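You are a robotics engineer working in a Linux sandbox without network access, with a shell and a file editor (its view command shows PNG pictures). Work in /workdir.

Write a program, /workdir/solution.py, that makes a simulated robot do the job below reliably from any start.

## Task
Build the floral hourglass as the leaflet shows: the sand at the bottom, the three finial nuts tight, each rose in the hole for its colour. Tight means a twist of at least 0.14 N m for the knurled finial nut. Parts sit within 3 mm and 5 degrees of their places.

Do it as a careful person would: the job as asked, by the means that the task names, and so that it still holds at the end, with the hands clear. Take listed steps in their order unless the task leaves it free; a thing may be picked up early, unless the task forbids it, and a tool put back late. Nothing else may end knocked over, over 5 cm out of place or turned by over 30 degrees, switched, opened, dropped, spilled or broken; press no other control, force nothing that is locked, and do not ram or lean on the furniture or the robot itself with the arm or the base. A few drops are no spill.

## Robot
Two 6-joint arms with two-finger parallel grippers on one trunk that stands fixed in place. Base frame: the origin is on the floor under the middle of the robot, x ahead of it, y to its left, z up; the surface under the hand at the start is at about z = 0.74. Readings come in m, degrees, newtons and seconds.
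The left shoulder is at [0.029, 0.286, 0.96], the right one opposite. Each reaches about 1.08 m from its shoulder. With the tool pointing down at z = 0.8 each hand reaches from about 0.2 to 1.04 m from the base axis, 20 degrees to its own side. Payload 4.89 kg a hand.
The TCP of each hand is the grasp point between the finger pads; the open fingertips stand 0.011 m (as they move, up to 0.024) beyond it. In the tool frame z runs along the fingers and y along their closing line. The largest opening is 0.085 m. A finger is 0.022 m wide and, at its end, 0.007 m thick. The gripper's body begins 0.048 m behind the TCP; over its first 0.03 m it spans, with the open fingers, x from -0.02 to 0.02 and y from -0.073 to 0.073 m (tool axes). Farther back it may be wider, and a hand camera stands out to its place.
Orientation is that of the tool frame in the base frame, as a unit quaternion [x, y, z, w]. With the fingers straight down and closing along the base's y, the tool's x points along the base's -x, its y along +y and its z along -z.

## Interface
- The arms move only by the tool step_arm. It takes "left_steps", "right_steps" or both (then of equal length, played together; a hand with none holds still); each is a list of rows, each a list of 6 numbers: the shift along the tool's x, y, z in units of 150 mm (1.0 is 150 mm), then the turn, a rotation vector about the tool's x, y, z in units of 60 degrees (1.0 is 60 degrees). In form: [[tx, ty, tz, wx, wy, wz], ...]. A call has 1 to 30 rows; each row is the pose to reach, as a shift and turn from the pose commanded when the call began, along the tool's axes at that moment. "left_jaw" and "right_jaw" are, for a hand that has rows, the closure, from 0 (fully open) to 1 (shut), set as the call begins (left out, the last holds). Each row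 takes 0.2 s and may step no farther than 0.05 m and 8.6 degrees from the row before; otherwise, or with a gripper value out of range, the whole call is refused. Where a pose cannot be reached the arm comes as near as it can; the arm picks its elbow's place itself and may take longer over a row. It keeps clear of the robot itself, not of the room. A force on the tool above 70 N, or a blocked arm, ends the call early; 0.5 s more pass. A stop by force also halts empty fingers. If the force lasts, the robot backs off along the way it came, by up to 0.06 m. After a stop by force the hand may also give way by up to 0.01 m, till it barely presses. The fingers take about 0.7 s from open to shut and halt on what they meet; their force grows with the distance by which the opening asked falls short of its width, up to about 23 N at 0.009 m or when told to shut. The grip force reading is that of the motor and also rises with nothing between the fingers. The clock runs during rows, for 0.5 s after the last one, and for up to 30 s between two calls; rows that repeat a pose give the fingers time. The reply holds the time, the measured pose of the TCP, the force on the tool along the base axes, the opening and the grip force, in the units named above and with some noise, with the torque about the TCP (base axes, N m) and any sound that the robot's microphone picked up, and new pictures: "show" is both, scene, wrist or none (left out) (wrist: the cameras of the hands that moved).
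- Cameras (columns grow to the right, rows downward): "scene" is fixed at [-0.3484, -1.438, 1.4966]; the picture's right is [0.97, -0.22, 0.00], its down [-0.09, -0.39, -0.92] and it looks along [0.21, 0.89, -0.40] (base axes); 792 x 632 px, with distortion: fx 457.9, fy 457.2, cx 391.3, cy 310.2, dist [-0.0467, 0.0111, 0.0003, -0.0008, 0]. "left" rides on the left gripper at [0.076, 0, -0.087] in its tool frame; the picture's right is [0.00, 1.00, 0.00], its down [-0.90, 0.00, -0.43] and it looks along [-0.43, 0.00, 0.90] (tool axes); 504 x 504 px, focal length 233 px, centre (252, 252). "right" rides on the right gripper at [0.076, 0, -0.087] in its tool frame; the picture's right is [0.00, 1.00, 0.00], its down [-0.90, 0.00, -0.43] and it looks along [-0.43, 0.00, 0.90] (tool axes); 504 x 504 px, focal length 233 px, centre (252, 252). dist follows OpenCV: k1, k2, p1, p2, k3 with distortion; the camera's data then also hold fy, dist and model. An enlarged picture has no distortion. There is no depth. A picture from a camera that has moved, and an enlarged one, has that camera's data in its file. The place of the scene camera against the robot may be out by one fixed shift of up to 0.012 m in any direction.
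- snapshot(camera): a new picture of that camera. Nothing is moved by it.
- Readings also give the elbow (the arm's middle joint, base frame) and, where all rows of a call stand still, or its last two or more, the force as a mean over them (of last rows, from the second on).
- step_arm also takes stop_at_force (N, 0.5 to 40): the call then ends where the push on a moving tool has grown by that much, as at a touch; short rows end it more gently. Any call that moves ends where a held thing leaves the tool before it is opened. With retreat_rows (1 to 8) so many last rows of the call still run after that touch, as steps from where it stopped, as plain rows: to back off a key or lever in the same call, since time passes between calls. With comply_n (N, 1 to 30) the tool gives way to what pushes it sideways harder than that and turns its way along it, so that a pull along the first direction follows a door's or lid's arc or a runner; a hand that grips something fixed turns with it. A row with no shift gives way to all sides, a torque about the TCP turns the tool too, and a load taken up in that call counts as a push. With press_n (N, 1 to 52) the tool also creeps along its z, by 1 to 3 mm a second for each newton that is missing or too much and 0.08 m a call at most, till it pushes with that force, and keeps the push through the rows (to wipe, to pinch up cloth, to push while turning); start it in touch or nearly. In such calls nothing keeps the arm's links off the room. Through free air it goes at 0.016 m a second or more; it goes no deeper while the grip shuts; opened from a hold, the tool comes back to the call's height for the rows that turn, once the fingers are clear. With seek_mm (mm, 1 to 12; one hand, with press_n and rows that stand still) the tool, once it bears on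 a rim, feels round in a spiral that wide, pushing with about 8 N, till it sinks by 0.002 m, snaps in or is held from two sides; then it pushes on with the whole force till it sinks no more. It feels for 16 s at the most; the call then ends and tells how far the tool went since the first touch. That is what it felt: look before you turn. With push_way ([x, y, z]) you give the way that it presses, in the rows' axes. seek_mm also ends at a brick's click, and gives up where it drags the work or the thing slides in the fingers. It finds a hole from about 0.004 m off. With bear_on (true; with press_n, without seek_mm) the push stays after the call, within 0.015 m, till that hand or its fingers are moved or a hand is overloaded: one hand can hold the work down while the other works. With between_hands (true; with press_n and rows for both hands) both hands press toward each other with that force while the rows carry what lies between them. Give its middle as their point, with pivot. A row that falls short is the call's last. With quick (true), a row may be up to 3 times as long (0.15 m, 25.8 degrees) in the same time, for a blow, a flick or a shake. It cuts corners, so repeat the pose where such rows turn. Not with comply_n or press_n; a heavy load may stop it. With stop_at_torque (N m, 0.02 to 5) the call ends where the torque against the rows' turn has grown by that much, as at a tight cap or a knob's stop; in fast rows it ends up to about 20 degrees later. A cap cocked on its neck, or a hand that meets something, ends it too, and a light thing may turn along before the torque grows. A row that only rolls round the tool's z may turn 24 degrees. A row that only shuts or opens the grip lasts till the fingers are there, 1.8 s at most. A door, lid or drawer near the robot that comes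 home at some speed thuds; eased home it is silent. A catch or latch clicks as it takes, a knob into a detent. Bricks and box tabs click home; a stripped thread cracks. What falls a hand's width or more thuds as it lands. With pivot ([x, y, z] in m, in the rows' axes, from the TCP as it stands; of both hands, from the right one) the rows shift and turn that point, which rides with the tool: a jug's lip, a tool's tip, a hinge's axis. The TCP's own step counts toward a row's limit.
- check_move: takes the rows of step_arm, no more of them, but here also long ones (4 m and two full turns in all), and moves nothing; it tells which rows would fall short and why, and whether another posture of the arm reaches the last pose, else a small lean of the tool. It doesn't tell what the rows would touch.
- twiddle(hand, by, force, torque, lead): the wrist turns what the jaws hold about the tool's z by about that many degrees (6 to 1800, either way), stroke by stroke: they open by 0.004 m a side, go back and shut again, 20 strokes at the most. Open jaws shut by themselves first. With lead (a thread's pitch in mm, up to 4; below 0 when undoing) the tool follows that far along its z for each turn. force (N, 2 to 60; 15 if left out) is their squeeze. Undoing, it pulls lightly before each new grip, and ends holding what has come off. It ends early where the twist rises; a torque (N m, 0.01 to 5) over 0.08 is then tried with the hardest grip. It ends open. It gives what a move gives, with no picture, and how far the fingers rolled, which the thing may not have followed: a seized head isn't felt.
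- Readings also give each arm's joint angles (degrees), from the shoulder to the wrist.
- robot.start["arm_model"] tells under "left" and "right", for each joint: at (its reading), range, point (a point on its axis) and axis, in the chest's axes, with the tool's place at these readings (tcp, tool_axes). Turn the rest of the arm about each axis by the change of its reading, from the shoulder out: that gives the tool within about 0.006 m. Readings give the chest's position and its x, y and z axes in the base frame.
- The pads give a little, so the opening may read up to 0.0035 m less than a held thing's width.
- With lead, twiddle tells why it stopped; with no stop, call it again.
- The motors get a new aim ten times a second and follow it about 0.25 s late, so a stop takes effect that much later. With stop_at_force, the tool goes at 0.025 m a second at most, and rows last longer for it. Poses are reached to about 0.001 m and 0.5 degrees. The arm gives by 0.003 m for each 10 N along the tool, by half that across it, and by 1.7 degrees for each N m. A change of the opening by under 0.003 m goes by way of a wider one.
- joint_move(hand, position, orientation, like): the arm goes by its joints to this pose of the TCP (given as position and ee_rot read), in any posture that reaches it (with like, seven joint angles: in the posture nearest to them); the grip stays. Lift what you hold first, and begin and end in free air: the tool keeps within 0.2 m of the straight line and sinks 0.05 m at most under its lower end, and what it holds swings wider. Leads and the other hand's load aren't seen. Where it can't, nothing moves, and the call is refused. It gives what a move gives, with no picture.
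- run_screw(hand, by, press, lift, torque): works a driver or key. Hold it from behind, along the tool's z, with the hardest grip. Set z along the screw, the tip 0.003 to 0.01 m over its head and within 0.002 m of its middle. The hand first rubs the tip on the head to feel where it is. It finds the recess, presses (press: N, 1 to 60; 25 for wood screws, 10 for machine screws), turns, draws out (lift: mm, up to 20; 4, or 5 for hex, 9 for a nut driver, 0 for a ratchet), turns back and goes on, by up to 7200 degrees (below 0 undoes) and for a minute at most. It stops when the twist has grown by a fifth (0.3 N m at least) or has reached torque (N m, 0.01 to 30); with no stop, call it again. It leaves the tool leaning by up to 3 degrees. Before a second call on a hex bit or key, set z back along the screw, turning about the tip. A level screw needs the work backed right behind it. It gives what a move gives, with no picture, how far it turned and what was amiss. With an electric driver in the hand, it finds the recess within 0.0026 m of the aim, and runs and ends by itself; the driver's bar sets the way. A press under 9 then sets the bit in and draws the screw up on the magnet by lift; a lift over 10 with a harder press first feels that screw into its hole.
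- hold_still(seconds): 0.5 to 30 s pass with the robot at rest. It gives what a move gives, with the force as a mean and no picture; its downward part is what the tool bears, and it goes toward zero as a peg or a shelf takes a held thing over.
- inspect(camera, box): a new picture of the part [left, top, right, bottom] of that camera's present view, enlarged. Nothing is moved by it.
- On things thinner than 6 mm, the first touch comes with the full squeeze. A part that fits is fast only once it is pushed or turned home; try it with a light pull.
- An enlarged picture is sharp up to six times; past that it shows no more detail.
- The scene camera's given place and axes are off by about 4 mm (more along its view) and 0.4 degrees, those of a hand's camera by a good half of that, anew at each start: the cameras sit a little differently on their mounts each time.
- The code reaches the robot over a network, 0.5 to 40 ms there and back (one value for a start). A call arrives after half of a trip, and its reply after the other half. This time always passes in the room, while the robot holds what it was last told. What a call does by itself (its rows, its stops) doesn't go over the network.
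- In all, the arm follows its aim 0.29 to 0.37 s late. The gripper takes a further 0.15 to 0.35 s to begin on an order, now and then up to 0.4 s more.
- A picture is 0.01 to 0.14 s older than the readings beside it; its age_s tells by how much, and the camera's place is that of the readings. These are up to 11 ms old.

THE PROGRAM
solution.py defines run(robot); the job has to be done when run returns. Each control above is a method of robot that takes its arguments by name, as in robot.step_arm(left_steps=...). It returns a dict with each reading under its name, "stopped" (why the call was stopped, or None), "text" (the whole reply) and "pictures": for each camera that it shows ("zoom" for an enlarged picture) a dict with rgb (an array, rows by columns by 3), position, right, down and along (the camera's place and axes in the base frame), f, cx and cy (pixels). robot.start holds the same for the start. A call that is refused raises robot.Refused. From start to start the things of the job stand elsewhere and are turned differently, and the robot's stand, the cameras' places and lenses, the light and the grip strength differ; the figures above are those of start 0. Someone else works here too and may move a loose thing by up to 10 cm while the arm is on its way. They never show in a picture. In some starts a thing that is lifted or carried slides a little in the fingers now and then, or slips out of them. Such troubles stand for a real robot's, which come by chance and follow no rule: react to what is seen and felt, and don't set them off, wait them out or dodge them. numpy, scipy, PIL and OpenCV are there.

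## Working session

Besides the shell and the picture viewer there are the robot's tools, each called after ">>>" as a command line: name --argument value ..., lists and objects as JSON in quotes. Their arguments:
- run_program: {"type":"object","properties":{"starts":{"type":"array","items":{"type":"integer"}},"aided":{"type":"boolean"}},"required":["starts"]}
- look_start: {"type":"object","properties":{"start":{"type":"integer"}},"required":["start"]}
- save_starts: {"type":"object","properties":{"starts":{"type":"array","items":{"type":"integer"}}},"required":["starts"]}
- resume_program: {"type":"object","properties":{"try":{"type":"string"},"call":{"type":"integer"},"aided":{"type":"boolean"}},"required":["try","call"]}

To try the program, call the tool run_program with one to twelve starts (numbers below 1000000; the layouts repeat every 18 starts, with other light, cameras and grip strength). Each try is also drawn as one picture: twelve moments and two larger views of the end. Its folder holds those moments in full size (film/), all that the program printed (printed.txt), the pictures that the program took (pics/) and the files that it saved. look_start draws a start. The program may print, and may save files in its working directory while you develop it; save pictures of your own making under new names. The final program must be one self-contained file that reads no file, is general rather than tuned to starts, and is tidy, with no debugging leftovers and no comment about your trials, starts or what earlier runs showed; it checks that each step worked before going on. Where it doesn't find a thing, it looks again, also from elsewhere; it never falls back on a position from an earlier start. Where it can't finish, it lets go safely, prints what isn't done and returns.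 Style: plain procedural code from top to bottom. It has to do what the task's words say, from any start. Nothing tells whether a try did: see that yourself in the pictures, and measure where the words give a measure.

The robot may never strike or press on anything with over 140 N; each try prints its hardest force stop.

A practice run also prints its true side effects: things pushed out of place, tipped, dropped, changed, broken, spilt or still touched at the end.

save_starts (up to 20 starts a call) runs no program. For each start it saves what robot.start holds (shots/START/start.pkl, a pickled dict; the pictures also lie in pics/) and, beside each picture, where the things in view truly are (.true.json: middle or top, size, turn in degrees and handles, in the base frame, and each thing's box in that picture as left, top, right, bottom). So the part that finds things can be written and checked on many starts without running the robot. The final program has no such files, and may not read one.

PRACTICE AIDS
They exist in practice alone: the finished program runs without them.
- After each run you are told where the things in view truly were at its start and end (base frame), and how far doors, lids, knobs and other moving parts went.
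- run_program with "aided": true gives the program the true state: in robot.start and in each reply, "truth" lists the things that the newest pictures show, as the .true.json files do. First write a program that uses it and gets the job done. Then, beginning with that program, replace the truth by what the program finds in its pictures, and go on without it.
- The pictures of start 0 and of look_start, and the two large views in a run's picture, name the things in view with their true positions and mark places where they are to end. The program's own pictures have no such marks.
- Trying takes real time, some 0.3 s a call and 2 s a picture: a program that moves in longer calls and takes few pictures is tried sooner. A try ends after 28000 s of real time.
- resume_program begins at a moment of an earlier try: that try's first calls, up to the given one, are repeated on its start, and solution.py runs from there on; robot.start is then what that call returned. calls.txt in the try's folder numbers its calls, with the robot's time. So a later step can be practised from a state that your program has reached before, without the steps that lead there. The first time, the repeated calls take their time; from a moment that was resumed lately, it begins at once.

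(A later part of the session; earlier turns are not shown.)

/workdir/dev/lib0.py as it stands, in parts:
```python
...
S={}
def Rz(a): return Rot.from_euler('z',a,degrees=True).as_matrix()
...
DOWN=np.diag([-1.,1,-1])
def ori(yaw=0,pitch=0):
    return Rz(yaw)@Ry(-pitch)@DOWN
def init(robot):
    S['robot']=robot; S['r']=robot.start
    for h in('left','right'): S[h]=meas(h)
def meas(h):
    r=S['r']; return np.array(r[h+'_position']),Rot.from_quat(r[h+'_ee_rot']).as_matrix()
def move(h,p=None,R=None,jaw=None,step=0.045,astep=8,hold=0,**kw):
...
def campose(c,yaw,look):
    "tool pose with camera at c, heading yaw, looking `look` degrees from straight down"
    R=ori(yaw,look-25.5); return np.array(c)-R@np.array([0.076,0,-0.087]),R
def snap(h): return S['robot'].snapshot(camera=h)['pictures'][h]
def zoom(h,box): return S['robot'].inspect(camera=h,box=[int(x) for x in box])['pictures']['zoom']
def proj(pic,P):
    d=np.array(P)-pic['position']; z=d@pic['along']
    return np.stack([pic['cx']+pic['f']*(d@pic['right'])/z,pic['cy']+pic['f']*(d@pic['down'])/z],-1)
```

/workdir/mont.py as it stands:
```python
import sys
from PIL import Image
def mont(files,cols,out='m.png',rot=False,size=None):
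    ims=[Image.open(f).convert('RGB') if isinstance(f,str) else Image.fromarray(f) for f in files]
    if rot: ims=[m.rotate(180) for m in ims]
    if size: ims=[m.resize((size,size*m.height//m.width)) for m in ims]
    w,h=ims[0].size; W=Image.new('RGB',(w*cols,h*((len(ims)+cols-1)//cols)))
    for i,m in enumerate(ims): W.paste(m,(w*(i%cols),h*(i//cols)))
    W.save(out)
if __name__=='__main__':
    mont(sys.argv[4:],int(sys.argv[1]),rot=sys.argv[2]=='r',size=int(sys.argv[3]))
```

View /workdir/m.png

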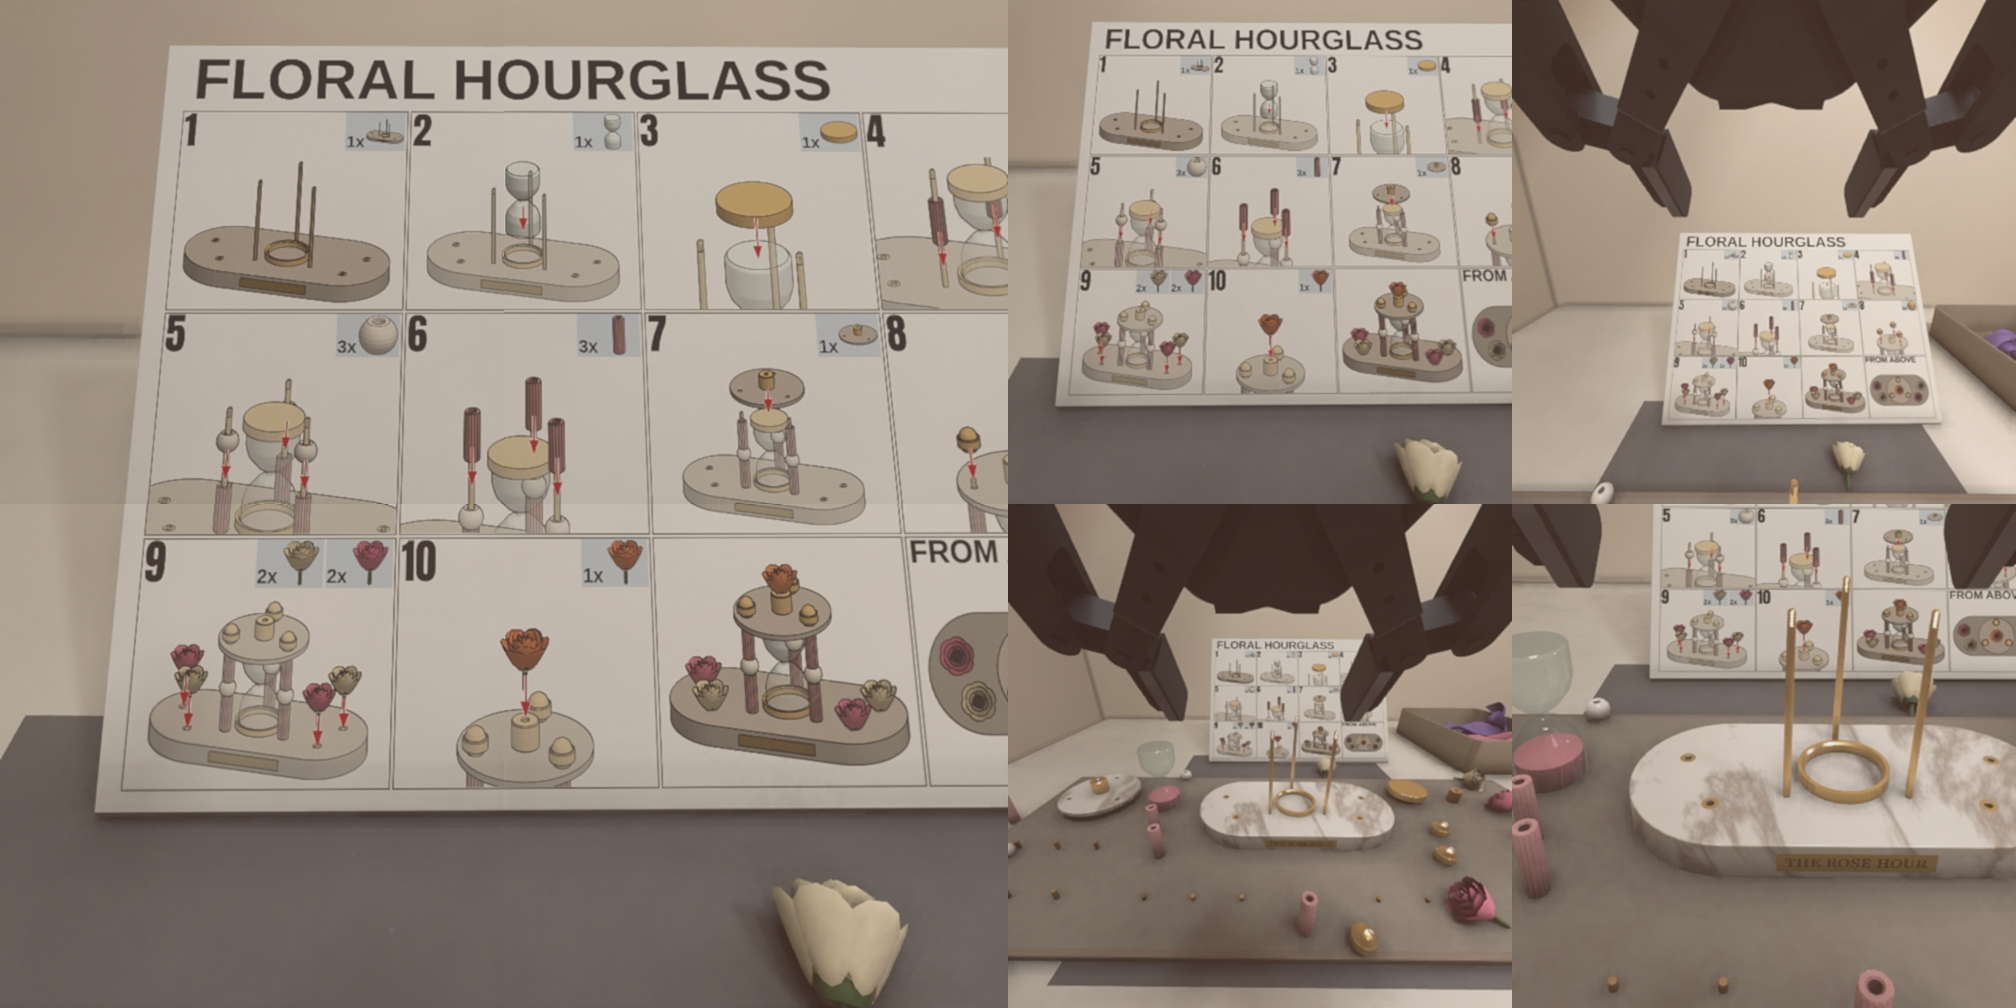

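```bash
cd /workdir; cat >> dev/lib0.py <<'E'
def campic(h):
    p,R=meas(h)
    return dict(position=p+R@[0.076,0,-0.087],right=R@[0,1,0],down=R@[-0.9028,0,-0.43],along=R@[-0.43,0,0.9028],f=233,cx=252,cy=252)
def zoomat(h,P,size):
    c=campic(h); u=proj(c,P); s=max(42,size/2*233/((np.array(P)-c['position'])@c['along']))
    s=int(min(s,252)); u=np.clip(np.round(u),s,504-s)
    return zoom(h,[u[0]-s,u[1]-s,u[0]+s,u[1]+s])
def look(h,P,dist,yaw,ang,size,jaw=None):
    d=Rz(yaw)@[np.sin(np.radians(ang)),0,-np.cos(np.radians(ang))]
    p,R=campose(np.array(P)-dist*d,yaw,ang+10)
    p0,R0=S[h]
    if np.linalg.norm(p0[:2]-p[:2])>0.02:
        if p0[2]<1.0: move(h,[*p0[:2],1.0])
        move(h,[*p[:2],max(p[2],1.0)],R)
    move(h,p,R,jaw=jaw,hold=3)
    return zoomat(h,P,size)
E
cat dev/lib0.py > solution.py; cat >> solution.py <<'E'
def run(robot):
    init(robot)
    move('right',[0.5,-0.5,1.05])
    h='left'
    look(h,[0.708,0.157,0.80],0.3,-20,65,0.13)
    zoomat(h,[0.718,0.265,0.775],0.14)
    look(h,[0.718,0.265,0.775],0.2,0,0,0.14)
    look(h,[0.599,0.314,0.757],0.3,0,65,0.04)
    look(h,[0.68,-0.04,0.83],0.35,0,70,0.18)
    look(h,[0.68,-0.04,0.77],0.3,0,0,0.28)
    zoomat(h,[0.68,-0.04,0.9],0.11)
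    look(h,[0.95,-0.13,0.8],0.32,0,40,0.25)
    move('left',[0.5,0.4,1.05],DOWN)
    h='right'
    look(h,[0.509,-0.088,0.76],0.18,0,0,0.04)
    look(h,[0.509,-0.088,0.76],0.2,0,50,0.04)
    look(h,[0.509,-0.088,0.76],0.34,0,68,0.04)
    look(h,[0.532,-0.21,0.76],0.18,0,0,0.07)
    look(h,[0.532,-0.21,0.76],0.25,-40,60,0.07)
    look(h,[0.733,-0.25,0.764],0.38,0,68,0.07)
    zoomat(h,[0.57,-0.32,0.76],0.06)
    look(h,[0.733,-0.25,0.764],0.2,0,0,0.08)
E
```

```text
(no output)
```

>>> run_program --starts '[12]'

```text
start 12: the program ran to its end; ended at 73 s after 55 calls; force stops 0; side effects: none; picture: runs/003_start12/film.png
truly, at the start (base frame, m): sand glass middle [0.708, 0.157, 0.801], turned -167.0 degrees; brass top cup middle [0.733, -0.25, 0.764], turned -90.0 degrees; fluted pillar sleeve middle [0.602, 0.403, 0.762], turned 164.0 degrees; fluted pillar sleeve middle [0.603, 0.126, 0.771], turned 30.0 degrees; large pearl bead middle [0.789, 0.147, 0.757], turned -103.0 degrees; fluted pillar sleeve middle [0.469, 0.289, 0.762], turned 87.0 degrees; fluted pillar sleeve middle [0.52, -0.04, 0.771], turned 49.0 degrees; large pearl bead middle [0.483, 0.214, 0.748], turned 99.0 degrees; fluted pillar sleeve middle [0.673, 0.377, 0.762], turned -154.0 degrees; fluted pillar sleeve middle [0.641, 0.145, 0.771], turned 147.0 degrees; large pearl bead middle [0.599, 0.314, 0.757], turned -169.0 degrees; marble top plate middle [0.718, 0.265, 0.775], turned -90.0 degrees; pink silk rose head middle [0.532, -0.21, 0.76], turned -19.0 degrees; cream silk rose head middle [0.779, -0.392, 0.76], turned 117.0 degrees; pink silk rose head middle [0.691, -0.387, 0.76], turned 71.0 degrees; cream silk rose head middle [0.82, -0.135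, 0.751], turned -162.0 degrees
truly, at the end (base frame, m): sand glass middle [0.708, 0.157, 0.801], turned -167.0 degrees; brass top cup middle [0.733, -0.25, 0.764], turned -90.0 degrees; fluted pillar sleeve middle [0.602, 0.403, 0.762], turned 164.0 degrees; fluted pillar sleeve middle [0.603, 0.126, 0.771], turned 30.0 degrees; large pearl bead middle [0.789, 0.147, 0.757], turned -103.0 degrees; fluted pillar sleeve middle [0.469, 0.289, 0.762], turned 87.0 degrees; fluted pillar sleeve middle [0.52, -0.04, 0.771], turned 49.0 degrees; large pearl bead middle [0.483, 0.214, 0.748], turned 99.0 degrees; fluted pillar sleeve middle [0.673, 0.377, 0.762], turned -154.0 degrees; fluted pillar sleeve middle [0.641, 0.145, 0.771], turned 147.0 degrees; large pearl bead middle [0.599, 0.314, 0.757], turned -169.0 degrees; marble top plate middle [0.718, 0.265, 0.775], turned -90.0 degrees; pink silk rose head middle [0.532, -0.21, 0.76], turned -19.0 degrees; cream silk rose head middle [0.779, -0.392, 0.76], turned 117.0 degrees; pink silk rose head middle [0.691, -0.387, 0.76], turned 71.0 degrees; cream silk rose head middle [0.82, -0.135, 0.751], turned -162.0 degrees
```

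```bash
cd /workdir; P=$(ls -d runs/* | tail -1); cat $P/printed.txt; ls $P/pics/*zoom.png; python3 mont.py 4 r 0 $P/pics/*zoom.png
```

```text
runs/003_start12/pics/005_zoom.png
runs/003_start12/pics/006_zoom.png
runs/003_start12/pics/011_zoom.png
runs/003_start12/pics/015_zoom.png
runs/003_start12/pics/020_zoom.png
runs/003_start12/pics/025_zoom.png
runs/003_start12/pics/026_zoom.png
runs/003_start12/pics/031_zoom.png
runs/003_start12/pics/036_zoom.png
runs/003_start12/pics/041_zoom.png
runs/003_start12/pics/046_zoom.png
runs/003_start12/pics/051_zoom.png
runs/003_start12/pics/056_zoom.png
runs/003_start12/pics/061_zoom.png
runs/003_start12/pics/062_zoom.png
runs/003_start12/pics/067_zoom.png
```

View /workdir/m.png

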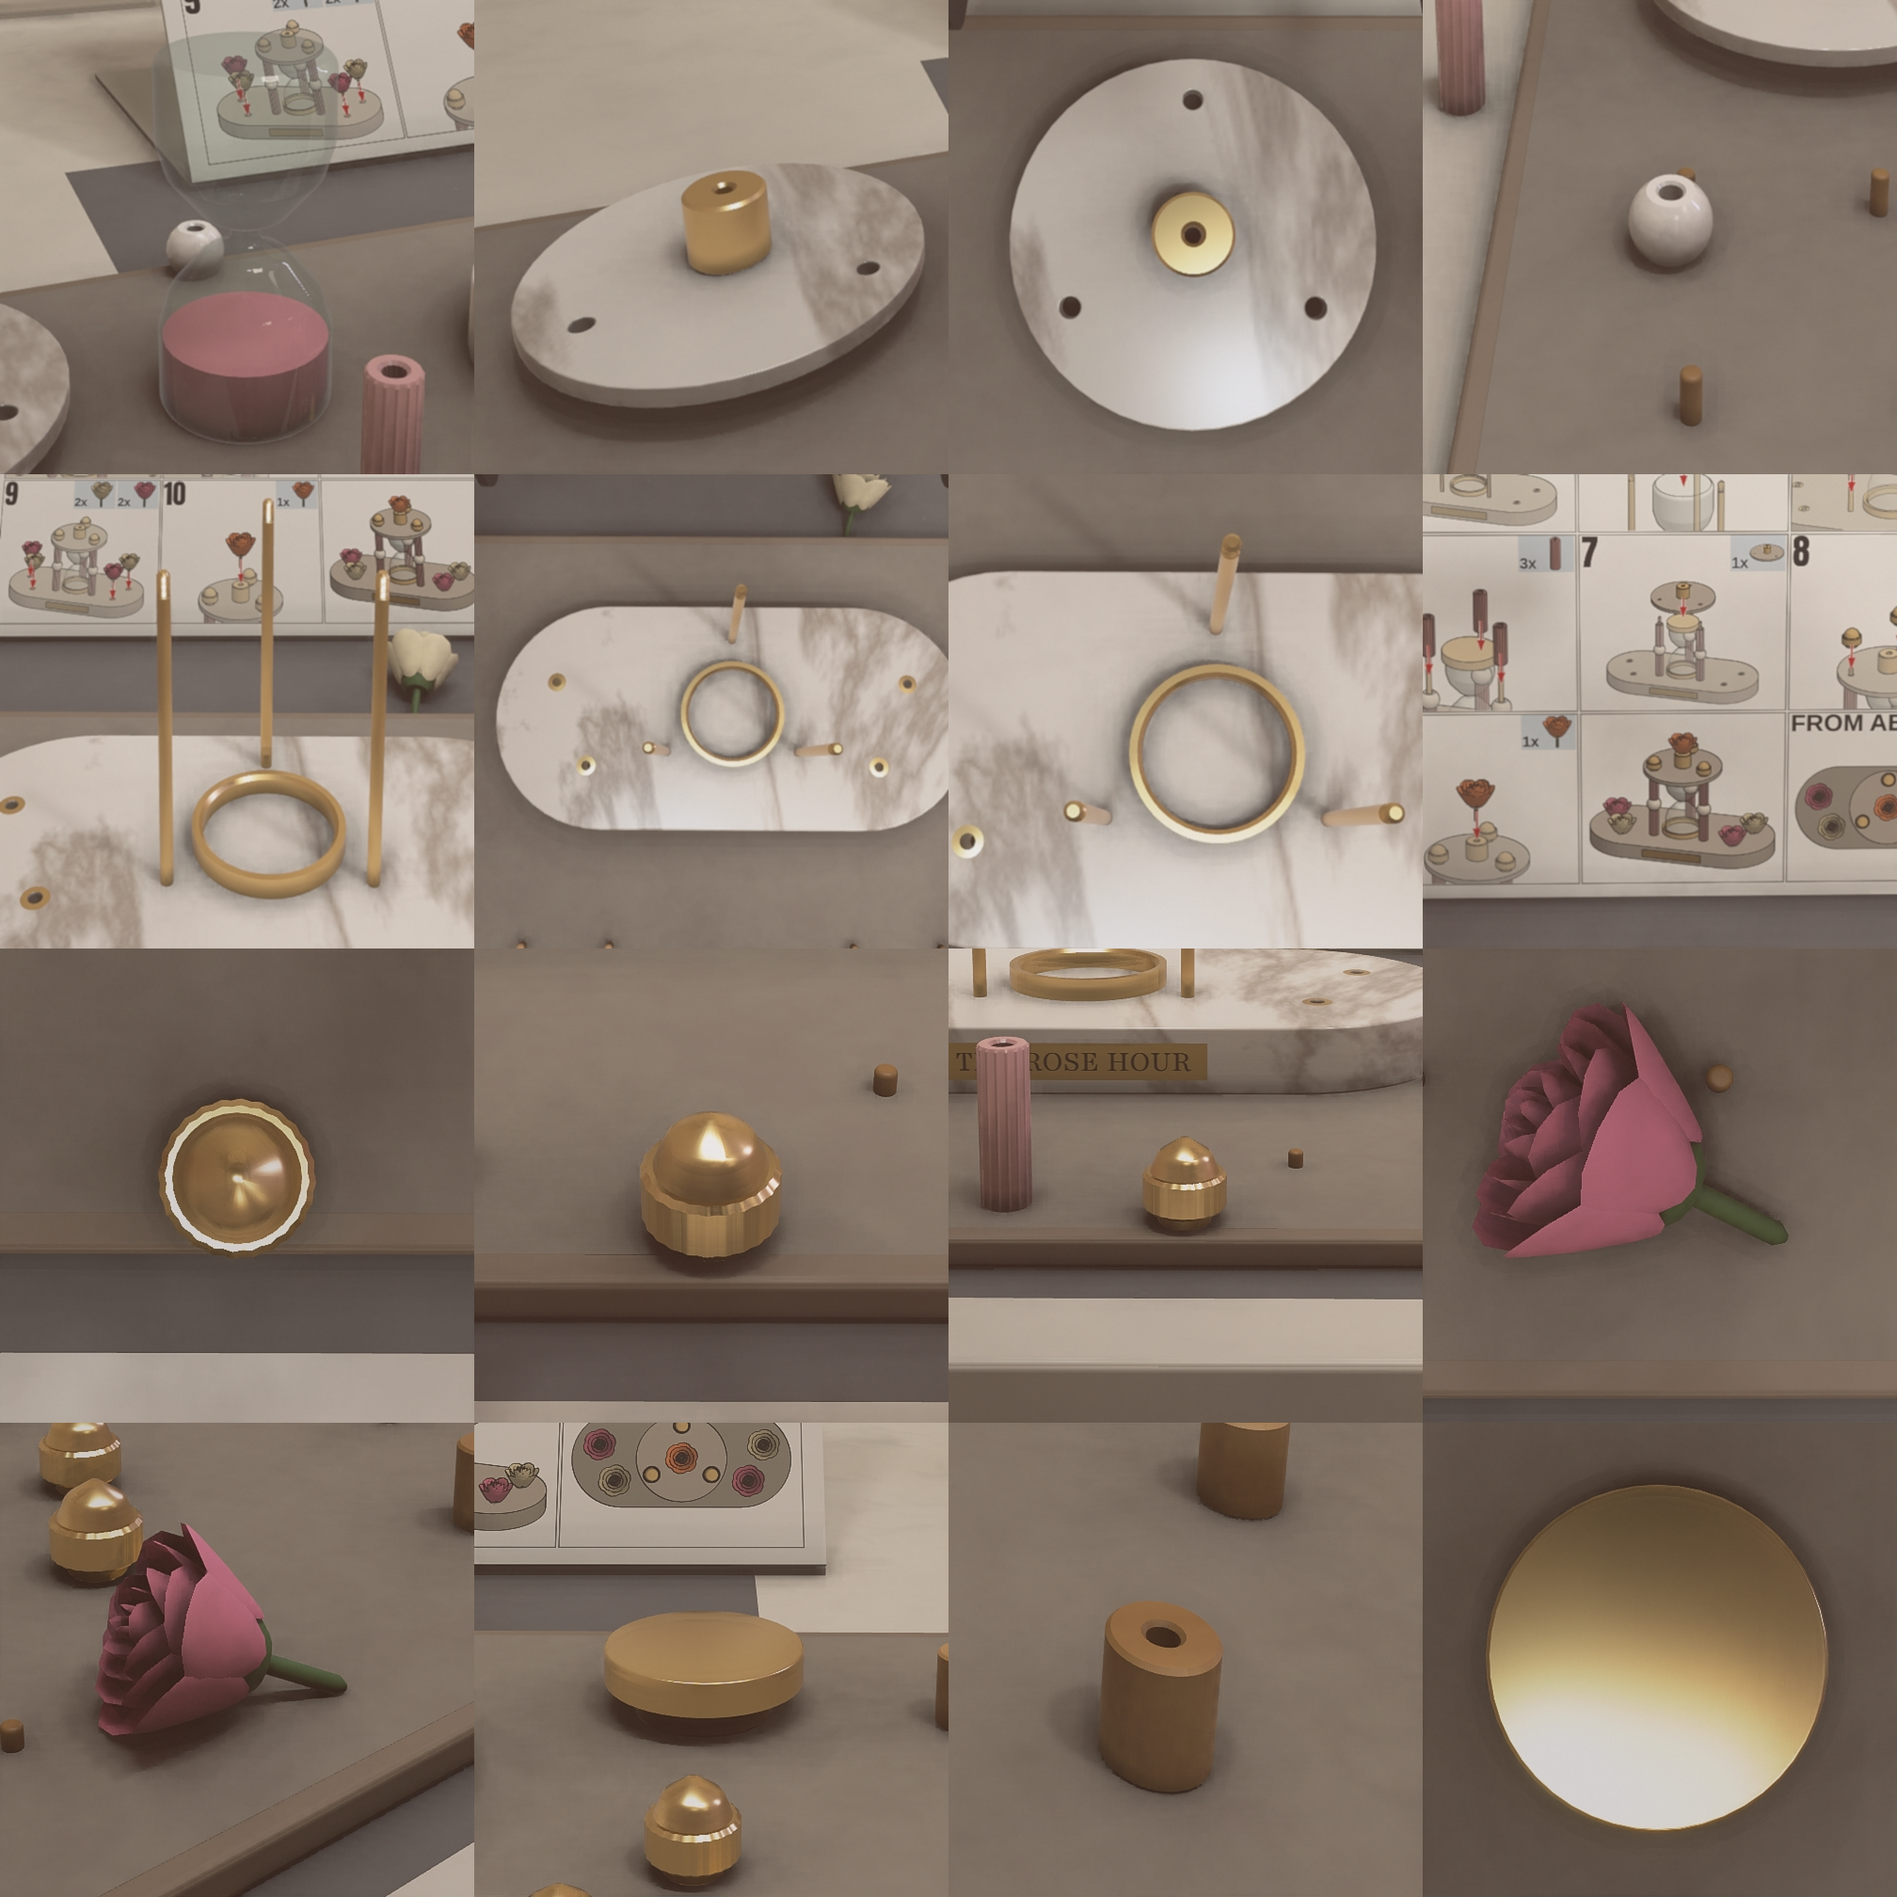

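```bash
cd /workdir; cat > dev/pics.py <<'E'
import json,numpy as np,glob
from PIL import Image
def load(f):
    d=json.load(open(f[:-4]+'.json'))
    for k in('position','right','down','along'): d[k]=np.array(d[k])
    d['rgb']=np.array(Image.open(f).convert('RGB')); d['file']=f; return d
def ray(p,u,v):
    d=p['along']+p['right']*(u-p['cx'])/p['f']+p['down']*(v-p['cy'])/p['f']; return d/np.linalg.norm(d)
def onz(p,u,v,z):
    d=ray(p,u,v); return p['position']+d*(z-p['position'][2])/d[2]
def tri(obs):
    A=np.zeros((3,3));b=np.zeros(3)
    for p,u,v in obs:
        d=ray(p,u,v);M=np.eye(3)-np.outer(d,d);A+=M;b+=M@p['position']
    return np.linalg.solve(A,b)
E
cat > /tmp/a.py <<'E'
import sys; sys.path.insert(0,'/workdir/dev')
from pics import *
np.set_printoptions(precision=1,suppress=True)
P=[load(f) for f in sorted(glob.glob('runs/003_start12/pics/*zoom.png'))]
def o(x,y):
    i=int(x//483)+4*int(y//483); return P[i],504-(x%483)*504/483,504-(y%483)*504/483
def T(n,*a): print(n,1000*tri([o(*q) for q in a]))
def Z(n,q,z): r=1000*onz(*o(*q),z); print(n,r); return r
def V(n,q,c):
    p,u,v=o(*q); d=ray(p,u,v); nn=np.r_[np.array(c)-p['position'][:2],0]; t=(np.r_[c,0]-p['position'])@nn/(d@nn); print(n,1000*(p['position']+t*d))
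T('rodL top',(166,584),(1093,826)); T('rodR top',(390,584),(1421,827)); T('rodB top',(273,510),(1255,551))
T('holeLF',(36,914),(597,779)); T('holeLB',(11,819),(567,694))
for n,q in dict(LF=(597,779),LB=(567,694),RF=(895,781),RB=(924,696),left=(506,730),back=(745,618),front=(745,846)).items(): Z(n,q,0.771)
for q in [(1150,766),(1159,766),(1320,766),(1329,766),(1240,676),(1240,858)]: Z('ring',q,0.78)
for q in [(1029,248),(1402,248),(1215,60),(1215,438),(1214,101),(1090,313),(1339,313),(1079,313),(1101,313)]: Z('plate',q,0.769)
for q in [(1174,238),(1257,238),(1202,238),(1207,238),(1223,238),(1228,238)]: Z('boss',q,0.789)
for q in [(162,1200),(321,1200)]: Z('nut',q,0.76)
for q in [(1206,1158),(1163,1197),(1250,1197),(1165,1229),(1180,1245),(1173,1190)]: V('nut',q,(0.509,-0.088))
for q in [(1817,1260),(1730,1218),(1655,1022),(1535,1280),(1525,1140),(1733,1160),(1695,1250),(1770,1224),(1760,1245)]: Z('rose',q,0.762)
for q in [(1126,1660),(1245,1680),(1166,1663),(1203,1670),(1185,1667)]: Z('holder',q,0.769)
for q in [(1710,400),(1733,400)]: Z('pin',q,0.755)
c=Z('pinfoot',(1722,428),0.749); V('pin',(1722,376),c[:2]/1000)
c=Z('pinfoot',(1914,217),0.749); V('pin',(1914,174),c[:2]/1000)
c=Z('pinfoot',(1319,1187),0.749); V('pin',(1319,1171),c[:2]/1000)
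for q in [(160,700),(175,700)]: V('rod',q,(0.658,0.01))
for q in [(163,400),(338,400),(166,340),(335,340),(250,237),(228,237),(155,60),(345,60),(160,150)]: V('glass',q,(0.708,0.157))
for q in [(1659,225),(1744,225),(1690,196),(1714,196),(1685,194),(1719,194)]: V('bead',q,(0.599,0.314))
E
python3 /tmp/a.py
```

```text
rodL top [658.5 -14.4 895. ]
rodR top [658.4 -89.  894.9]
rodB top [722.7 -51.9 895.4]
holeLF [651.3  31.7 775.5]
holeLB [698.2  51.4 776.1]
LF [651.3  32.  771. ]
LB [698.8  51.9 771. ]
RF [ 650.5 -135.3  771. ]
RB [ 698.  -155.3  771. ]
left [678.2  85.5 771. ]
back [744.3 -51.8 771. ]
front [616.1 -50.9 771. ]
ring [680.  -22.2 780. ]
ring [680.  -25.2 780. ]
ring [680.1 -78.2 780. ]
ring [680.1 -81.2 780. ]
ring [709.8 -52.1 780. ]
ring [650.8 -51.6 780. ]
plate [717.8 318.1 769. ]
plate [717.5 208.  769. ]
plate [775.1 262.9 769. ]
plate [664.9 263.4 769. ]
plate [762.1 263.3 769. ]
plate [699.1 299.6 769. ]
plate [699.  227.3 769. ]
plate [699.1 302.8 769. ]
plate [699.1 296.4 769. ]
boss [720.1 274.3 789. ]
boss [720.1 252.2 789. ]
boss [720.1 266.9 789. ]
boss [720.1 265.5 789. ]
boss [720.1 261.2 789. ]
boss [720.1 259.9 789. ]
nut [509.9 -76.7 760. ]
nut [509.9 -98.  760. ]
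nut [509.  -86.8 773.1]
nut [508.9 -76.  762.8]
nut [509.1 -97.8 762.8]
nut [508.9 -76.4 754.3]
nut [509.  -80.1 750. ]
nut [508.9 -78.5 764.7]
rose [ 524.5 -227.7  762. ]
rose [ 530.4 -215.5  762. ]
rose [ 558.6 -204.7  762. ]
rose [ 521.8 -187.9  762. ]
rose [ 541.5 -186.1  762. ]
rose [ 538.5 -215.9  762. ]
rose [ 525.9 -210.5  762. ]
rose [ 529.5 -221.1  762. ]
rose [ 526.6 -219.7  762. ]
holder [ 565.8 -305.4  769. ]
holder [ 561.2 -322.6  769. ]
holder [ 565.1 -311.5  769. ]
holder [ 563.5 -316.8  769. ]
holder [ 564.2 -314.2  769. ]
pin [552.8 310.7 755. ]
pin [552.8 306.  755. ]
pinfoot [551.8 308.2 749. ]
pin [551.8 308.3 762. ]
pinfoot [615.8 258.5 749. ]
pin [615.9 259.  761.5]
pinfoot [ 551.5 -118.4  749. ]
pin [ 551.5 -118.3  753.8]
rod [661.6 -11.4 850.6]
rod [662.5 -16.5 850. ]
glass [715.4 178.1 752.1]
glass [699.2 132.1 751.6]
glass [715.  176.9 770.8]
glass [699.6 133.1 770.2]
glass [707.3 155.  801.2]
glass [709.2 160.5 801.2]
glass [715.3 177.6 850.5]
glass [699.1 131.8 850.1]
glass [715.1 177.  826.1]
bead [599.  322.1 760.2]
bead [599.  302.  760.2]
bead [599.  314.7 768.2]
bead [599.  309.1 768.2]
bead [599.  315.9 768.8]
bead [599.  307.9 768.7]
```

>>> look_start --start 9

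```text
clock: 0.0
left_position: [0.5179, 0.2145, 1.0549]
left_ee_rot: [0.0, 1.0, 0.0, 0.0]
left_wrist_force: [0.8, 0.3, -0.1]
left_wrist_torque: [-0.04, 0.0, -0.03]
left_finger_gap: 0.085
left_finger_force: 0.0
left_joint angles: [8.7, 0.2, 0.0, 102.7, 103.0, 90.0, 8.7]
left_elbow: [0.0636, 0.4123, 1.3869]
right_position: [0.5777, -0.2582, 0.9996]
right_ee_rot: [0.0, 1.0, 0.0, 0.0]
right_wrist_force: [0.0, 0.6, 0.1]
right_wrist_torque: [0.02, -0.06, -0.03]
right_finger_gap: 0.0854
right_finger_force: 0.2
right_joint angles: [3.1, 8.0, 0.0, 102.8, 110.8, 90.0, 3.1]
right_elbow: [0.1192, -0.4115, 1.3821]
chest position: [0.0, -0.0001, 0.9601]
chest axes: [[1.0, -0.0002, 0.0], [0.0002, 1.0, 0.0], [0.0, 0.0, 1.0]]
pictures: runs/004_start9/pics/000_scene.png, runs/004_start9/pics/000_right.png, runs/004_start9/pics/000_left.png
```

View /workdir/runs/004_start9/pics/000_scene.png

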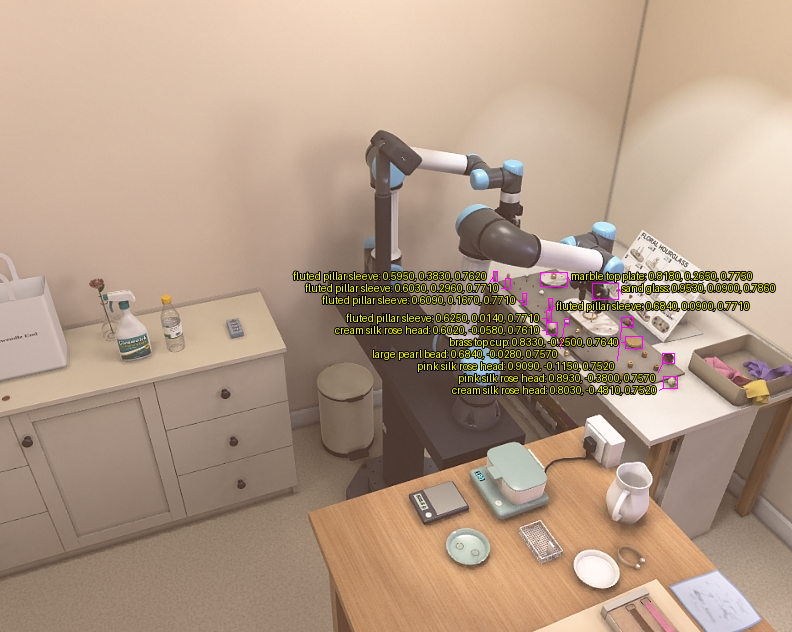

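```bash
cd /workdir; cat >> dev/lib0.py <<'E'
np.set_printoptions(precision=2,suppress=True,linewidth=200)
def jaw(g): return float(np.clip(1-g/0.085,0,1))
def rep(h,n=''):
    r=S['r'];p,R=meas(h)
    print(n,'t',r['clock'],'p',p*1000,'err',(p-S[h][0])*1000,np.degrees(Rot.from_matrix(R@S[h][1].T).as_rotvec()),'F',r[h+'_wrist_force'],'gap',r[h+'_finger_gap'],r[h+'_finger_force'],r['stopped'],[ (k,v) for k,v in r.items() if not k.startswith(('left','right','chest','clock','text','pictures','truth','stopped'))])
def fine(h,p,R,n=2):
    p=np.array(p,float); move(h,p,R,hold=2)
    for i in range(n):
        pm,Rm=meas(h); pc,Rc=S[h]
        move(h,pc+p-pm,R@Rm.T@Rc,hold=2)
        pm,Rm=meas(h); print('   fine',(pm-p)*1000,np.degrees(Rot.from_matrix(Rm@R.T).as_rotvec()))
def rel(h,d,**k): return move(h,S[h][0]+np.array(d),**k)
def over(h,p,R,z=1.0,**k):
    move(h,[*S[h][0][:2],max(z,S[h][0][2])]); move(h,[p[0],p[1],z],R,**k)
E
cat dev/lib0.py > solution.py; cat >> solution.py <<'E'
B=np.array([0.678,-0.05,0.773])
def obs(h): zoomat(h,B+[0,0,0.1],0.26)
def run(robot):
    init(robot); t0=time.time()
    look('right',B+[0,0,0.1],0.33,75,65,0.26)
    h='left'
    over(h,[0.708,0.157],DOWN); fine(h,[0.708,0.157,0.89],DOWN); rel(h,[0,0,-0.04],step=0.02); rep(h)
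    move(h,jaw=1,hold=3); rep(h,'grip'); snap(h)
    over(h,B,DOWN,1.02); rep(h); fine(h,[*B[:2],0.90],DOWN); obs('right')
    rel(h,[0,0,-0.03],stop_at_force=5); rep(h,'glass down')
    move(h,hold=3); rep(h)
    move(h,jaw=jaw(0.065),hold=3); rep(h); obs('right')
    rel(h,[0,0,0.12])
    look(h,B+[0,0,0.1],0.33,-75,65,0.26)
    h='right'
    over(h,[0.733,-0.25],ori(45)); fine(h,[0.733,-0.25,0.81],ori(45)); rel(h,[0,0,-0.032],step=0.02); rep(h)
    move(h,jaw=1,hold=3); rep(h,'grip'); snap(h)
    over(h,B,DOWN,0.96); fine(h,[*B[:2],0.91],DOWN); obs('left')
    rel(h,[0,0,-0.03],stop_at_force=5); rep(h,'cup down')
    move(h,hold=3); rep(h)
    move(h,jaw=jaw(0.07),hold=3); rep(h); obs('left')
    rel(h,[0,0,0.12])
    look(h,B+[0,0,0.1],0.33,75,65,0.26)
    h='left'
    print('real',time.time()-t0)
    for k,(x,y,z) in enumerate([(0.603,0.126,0.794),(0.641,0.145,0.794),(0.52,-0.04,0.794)]):
        a=[0,120,240][k]; rod=B+Rz(a)@[0.043,0,0]; R=ori([0,-60,60][k])
        over(h,[x,y],DOWN,0.98,jaw=jaw(0.035)); fine(h,[x,y,z+0.04],DOWN); rel(h,[0,0,-0.034],step=0.02); rep(h)
        move(h,jaw=1,hold=3); rep(h,'grip'); snap(h)
        over(h,rod,R,0.98); fine(h,[*rod[:2],0.893+0.051+0.005],R); obs('right')
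        rel(h,[0,0,-0.08],stop_at_force=4); rep(h,'sleeve down'); obs('right')
        move(h,jaw=jaw(0.025),hold=3); rep(h); obs('right')
        print('real',time.time()-t0)
    rel(h,[0,0,0.1])
E
```

```text
(no output)
```

>>> run_program --starts '[12]' --aided true

```text
start 12: the program ran to its end; ended at 137 s after 103 calls; force stops 0; side effects: none; picture: runs/005_start12/film.png
truly, at the start (base frame, m): sand glass middle [0.708, 0.157, 0.801], turned -167.0 degrees; brass top cup middle [0.733, -0.25, 0.764], turned -90.0 degrees; fluted pillar sleeve middle [0.602, 0.403, 0.762], turned 164.0 degrees; fluted pillar sleeve middle [0.603, 0.126, 0.771], turned 30.0 degrees; large pearl bead middle [0.789, 0.147, 0.757], turned -103.0 degrees; fluted pillar sleeve middle [0.469, 0.289, 0.762], turned 87.0 degrees; fluted pillar sleeve middle [0.52, -0.04, 0.771], turned 49.0 degrees; large pearl bead middle [0.483, 0.214, 0.748], turned 99.0 degrees; fluted pillar sleeve middle [0.673, 0.377, 0.762], turned -154.0 degrees; fluted pillar sleeve middle [0.641, 0.145, 0.771], turned 147.0 degrees; large pearl bead middle [0.599, 0.314, 0.757], turned -169.0 degrees; marble top plate middle [0.718, 0.265, 0.775], turned -90.0 degrees; pink silk rose head middle [0.532, -0.21, 0.76], turned -19.0 degrees; cream silk rose head middle [0.779, -0.392, 0.76], turned 117.0 degrees; pink silk rose head middle [0.691, -0.387, 0.76], turned 71.0 degrees; cream silk rose head middle [0.82, -0.135, 0.751], turned -162.0 degrees
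truly, at the end (base frame, m): sand glass middle [0.678, -0.049, 0.825], turned -167.0 degrees; brass top cup middle [0.679, -0.049, 0.875], turned -135.0 degrees; fluted pillar sleeve middle [0.602, 0.403, 0.762], turned 164.0 degrees; fluted pillar sleeve middle [0.722, -0.05, 0.795], turned 9.0 degrees; large pearl bead middle [0.789, 0.147, 0.757], turned -103.0 degrees; fluted pillar sleeve middle [0.469, 0.289, 0.762], turned 87.0 degrees; fluted pillar sleeve middle [0.656, -0.089, 0.795], turned 122.0 degrees; large pearl bead middle [0.483, 0.214, 0.748], turned 99.0 degrees; fluted pillar sleeve middle [0.673, 0.377, 0.762], turned -154.0 degrees; fluted pillar sleeve middle [0.656, -0.012, 0.795], turned 110.0 degrees; large pearl bead middle [0.599, 0.314, 0.757], turned -169.0 degrees; marble top plate middle [0.718, 0.265, 0.775], turned -90.0 degrees; pink silk rose head middle [0.532, -0.21, 0.76], turned -19.0 degrees; cream silk rose head middle [0.779, -0.392, 0.76], turned 117.0 degrees; pink silk rose head middle [0.691, -0.387, 0.76], turned 71.0 degrees; cream silk rose head middle [0.82, -0.135, 0.751], turned -162.0 degrees
 1.8 -0.7] [ 0.34  0.23 -0.11] F [-0.1, 0.1, 0.6] gap 0.0355 0.1 None []
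grip t 76.2 p [602.7 125.7 800.7] err [-0.8  1.8 -0.7] [ 0.34  0.23 -0.11] F [0.1, 0.1, -0.1] gap 0.0138 32.7 None []
   fine [ 0.2  0.5 -0. ] [0.11 0.   0.34]
   fine [0.2 0.5 0.5] [ 0.11  0.   -0.23]
sleeve down t 87.2 p [721.2 -50.5 869.7] err [-1.5 -0.4 -0.6] [ 0.34  0.11 -0.11] F [0.4, -1.2, 0.4] gap 0.0138 33.7 None []
 t 89.1 p [721.2 -50.5 869.8] err [-1.5 -0.4 -0.5] [ 0.34  0.11 -0.11] F [-0.1, 0.2, -0.1] gap 0.0251 0.1 None []
real 151.3355531692505
   fine [-0.4 -1.2  0.1] [0.11 0.   0.23]
   fine [ 0.2 -0.5  0.3] [ 0.11  0.   -0.23]
 t 98.0 p [641.8 144.3 800.5] err [ 0.2  1.7 -1. ] [ 0.34 -0.   -0.23] F [-0.2, -0.2, -0.7] gap 0.0348 0.0 None []
grip t 99.9 p [641.7 144.3 800.5] err [ 0.1  1.7 -1. ] [ 0.34 -0.   -0.23] F [1.1, -0.8, 0.3] gap 0.0137 32.7 None []
   fine [ 0.4   1.36 -0.2 ] [ 0.07  0.36 -0.  ]
   fine [0.3  0.06 0.7 ] [-0.06 -0.1  -0.  ]
STOP stopped in row 2 (left hand): the force on the tool changed by as much as was asked; the commanded pose now lies on the row's line, as far along as the tool got
sleeve down t 111.2 p [657.2 -12.8 884.9] err [0. 0. 0.] [0. 0. 0.] F [-0.9, -0.4, 0.4] gap 0.0137 32.4 stopped in row 2 (left hand): the force on the tool changed by as much as was asked; the commanded pose now lies on the row's line, as far along as the tool got []
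 t 113.1 p [657.2 -12.7 885. ] err [0.  0.1 0.1] [0. 0. 0.] F [0.1, 0.0, -0.5] gap 0.0257 0.0 None []
real 196.68313312530518
   fine [0.7 0.5 0.2] [0.23 0.23 0.23]
   fine [ 0.4 -0.4 -0.9] [-0.34  0.23  0.23]
 t 122.3 p [520.5 -40.7 799.7] err [ 0.6  0.3 -0. ] [ 0.11  0.11 -0.34] F [0.0, 1.0, -0.3] gap 0.0354 0.0 None []
grip t 124.5 p [520.5 -40.7 799.7] err [ 0.6  0.3 -0. ] [ 0.11  0.11 -0.34] F [0.9, -0.1, 0.5] gap 0.014 32.3 None []
   fine [ 0.3   0.64 -0.3 ] [0.1  0.06 0.26]
   fine [0.1  0.54 0.9 ] [0.2  0.11 0.26]
STOP stopped in row 1 (left hand): the force on the tool changed by as much as was asked; the commanded pose now lies on the row's line, as far along as the tool got
sleeve down t 133.6 p [656.6 -87.  944.4] err [0. 0. 0.] [0. 0. 0.] F [-0.2, -0.5, 0.6] gap 0.014 33.0 stopped in row 1 (left hand): the force on the tool changed by as much as was asked; the commanded pose now lies on the row's line, as far along as the tool got []
 t 135.5 p [656.5 -87.  944.5] err [-0.1  0.   0.1] [ 0.1   0.06 -0.51] F [0.6, 0.8, 0.3] gap 0.0247 0.0 None [('heard', 'thud')]
real 231.39968538284302
```

```bash
cd /workdir; P=$(ls -d runs/* | tail -1); cat $P/printed.txt; python3 mont.py 6 r 330 $(ls $P/pics/*.png | tail -n +4)
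```

```text
   fine [-0.3 -0.6 -0.1] [0. 0. 0.]
   fine [-0.3 -0.6 -0.1] [0. 0. 0.]
 t 12.6 p [708.3 156.3 849. ] err [ 0.   0.6 -0.7] [0. 0. 0.] F [0.2, 0.5, -0.6] gap 0.0854 0.0 None []
grip t 14.7 p [708.3 156.3 849.1] err [ 0.   0.6 -0.6] [0. 0. 0.] F [0.0, 0.4, 0.0] gap 0.0488 32.7 None []
 t 18.1 p [ 678.7  -50.7 1020.1] err [ 0.7 -0.7  0.1] [0. 0. 0.] F [-0.3, 0.4, -0.7] gap 0.0488 33.0 None []
   fine [-0.1  0.1 -0.7] [0. 0. 0.]
   fine [0.2 0.1 0.1] [0. 0. 0.]
STOP stopped in row 1 (left hand): the force on the tool changed by as much as was asked; the commanded pose now lies on the row's line, as far along as the tool got
glass down t 24.5 p [677.8 -49.8 873.3] err [0. 0. 0.] [0. 0. 0.] F [-0.6, -0.7, 0.5] gap 0.0488 33.2 stopped in row 1 (left hand): the force on the tool changed by as much as was asked; the commanded pose now lies on the row's line, as far along as the tool got []
 t 26.0 p [677.9 -49.3 873.3] err [0.1 0.5 0. ] [-0.23  0.11 -0.  ] F [0.5, -2.8, -1.1] gap 0.0488 32.6 None []
 t 27.9 p [677.9 -49.4 873.3] err [0.1 0.4 0. ] [0.34 0.11 0.  ] F [0.4, 0.4, 1.0] gap 0.0655 0.0 None []
   fine [ 0.4 -0.6  0.5] [-0.11 -0.04  0.03]
   fine [-0.4 -0.4  0.8] [-0.11 -0.04  0.03]
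 t 43.7 p [ 732.3 -251.3  778.2] err [ 0.2 -0.3  1.2] [-0.32 -0.13 -0.38] F [-0.1, -0.4, -0.2] gap 0.0852 0.1 None []
grip t 45.8 p [ 732.2 -251.2  778.5] err [ 0.1 -0.2  1.5] [ 0.15 -0.06 -0.38] F [-0.2, 0.5, 0.4] gap 0.0581 32.5 None []
   fine [-0.5  0.4  0.4] [0.11 0.34 0.11]
   fine [0.  0.2 0.2] [-0.34 -0.23  0.11]
STOP stopped in row 1 (right hand): the force on the tool changed by as much as was asked; the commanded pose now lies on the row's line, as far along as the tool got
cup down t 55.5 p [677.9 -49.6 889.5] err [0. 0. 0.] [0. 0. 0.] F [-0.3, 0.3, 0.8] gap 0.0581 32.4 stopped in row 1 (right hand): the force on the tool changed by as much as was asked; the commanded pose now lies on the row's line, as far along as the tool got []
 t 57.0 p [677.9 -49.6 889.5] err [0. 0. 0.] [0. 0. 0.] F [-0.7, -0.1, 0.6] gap 0.0581 32.4 None []
 t 58.9 p [677.9 -49.6 889.5] err [0. 0. 0.] [0. 0. 0.] F [0.3, 0.2, -0.7] gap 0.0701 0.0 None []
real 110.32281184196472
   fine [-0.2 -0.4 -0.1] [0.11 0.   0.34]
   fine [-0.3 -0.4  0.6] [ 0.11  0.   -0.23]
 t 74.1 p [602.7 125.7 800.7] err [-0.8  1.8 -0.7] [ 0.34  0.23 -0.11] F [-0.1, 0.1, 0.6] gap 0.0355 0.1 None []
grip t 76.2 p [602.7 125.7 800.7] err [-0.8  1.8 -0.7] [ 0.34  0.23 -0.11] F [0.1, 0.1, -0.1] gap 0.0138 32.7 None []
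   fine [ 0.2  0.5 -0. ] [0.11 0.   0.34]
   fine [0.2 0.5 0.5] [ 0.11  0.   -0.23]
sleeve down t 87.2 p [721.2 -50.5 869.7] err [-1.5 -0.4 -0.6] [ 0.34  0.11 -0.11] F [0.4, -1.2, 0.4] gap 0.0138 33.7 None []
 t 89.1 p [721.2 -50.5 869.8] err [-1.5 -0.4 -0.5] [ 0.34  0.11 -0.11] F [-0.1, 0.2, -0.1] gap 0.0251 0.1 None []
real 151.3355531692505
   fine [-0.4 -1.2  0.1] [0.11 0.   0.23]
   fine [ 0.2 -0.5  0.3] [ 0.11  0.   -0.23]
 t 98.0 p [641.8 144.3 800.5] err [ 0.2  1.7 -1. ] [ 0.34 -0.   -0.23] F [-0.2, -0.2, -0.7] gap 0.0348 0.0 None []
grip t 99.9 p [641.7 144.3 800.5] err [ 0.1  1.7 -1. ] [ 0.34 -0.   -0.23] F [1.1, -0.8, 0.3] gap 0.0137 32.7 None []
   fine [ 0.4   1.36 -0.2 ] [ 0.07  0.36 -0.  ]
   fine [0.3  0.06 0.7 ] [-0.06 -0.1  -0.  ]
STOP stopped in row 2 (left hand): the force on the tool changed by as much as was asked; the commanded pose now lies on the row's line, as far along as the tool got
sleeve down t 111.2 p [657.2 -12.8 884.9] err [0. 0. 0.] [0. 0. 0.] F [-0.9, -0.4, 0.4] gap 0.0137 32.4 stopped in row 2 (left hand): the force on the tool changed by as much as was asked; the commanded pose now lies on the row's line, as far along as the tool got []
 t 113.1 p [657.2 -12.7 885. ] err [0.  0.1 0.1] [0. 0. 0.] F [0.1, 0.0, -0.5] gap 0.0257 0.0 None []
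real 196.68313312530518
   fine [0.7 0.5 0.2] [0.23 0.23 0.23]
   fine [ 0.4 -0.4 -0.9] [-0.34  0.23  0.23]
 t 122.3 p [520.5 -40.7 799.7] err [ 0.6  0.3 -0. ] [ 0.11  0.11 -0.34] F [0.0, 1.0, -0.3] gap 0.0354 0.0 None []
grip t 124.5 p [520.5 -40.7 799.7] err [ 0.6  0.3 -0. ] [ 0.11  0.11 -0.34] F [0.9, -0.1, 0.5] gap 0.014 32.3 None []
   fine [ 0.3   0.64 -0.3 ] [0.1  0.06 0.26]
   fine [0.1  0.54 0.9 ] [0.2  0.11 0.26]
STOP stopped in row 1 (left hand): the force on the tool changed by as much as was asked; the commanded pose now lies on the row's line, as far along as the tool got
sleeve down t 133.6 p [656.6 -87.  944.4] err [0. 0. 0.] [0. 0. 0.] F [-0.2, -0.5, 0.6] gap 0.014 33.0 stopped in row 1 (left hand): the force on the tool changed by as much as was asked; the commanded pose now lies on the row's line, as far along as the tool got []
 t 135.5 p [656.5 -87.  944.5] err [-0.1  0.   0.1] [ 0.1   0.06 -0.51] F [0.6, 0.8, 0.3] gap 0.0247 0.0 None [('heard', 'thud')]
real 231.39968538284302
```

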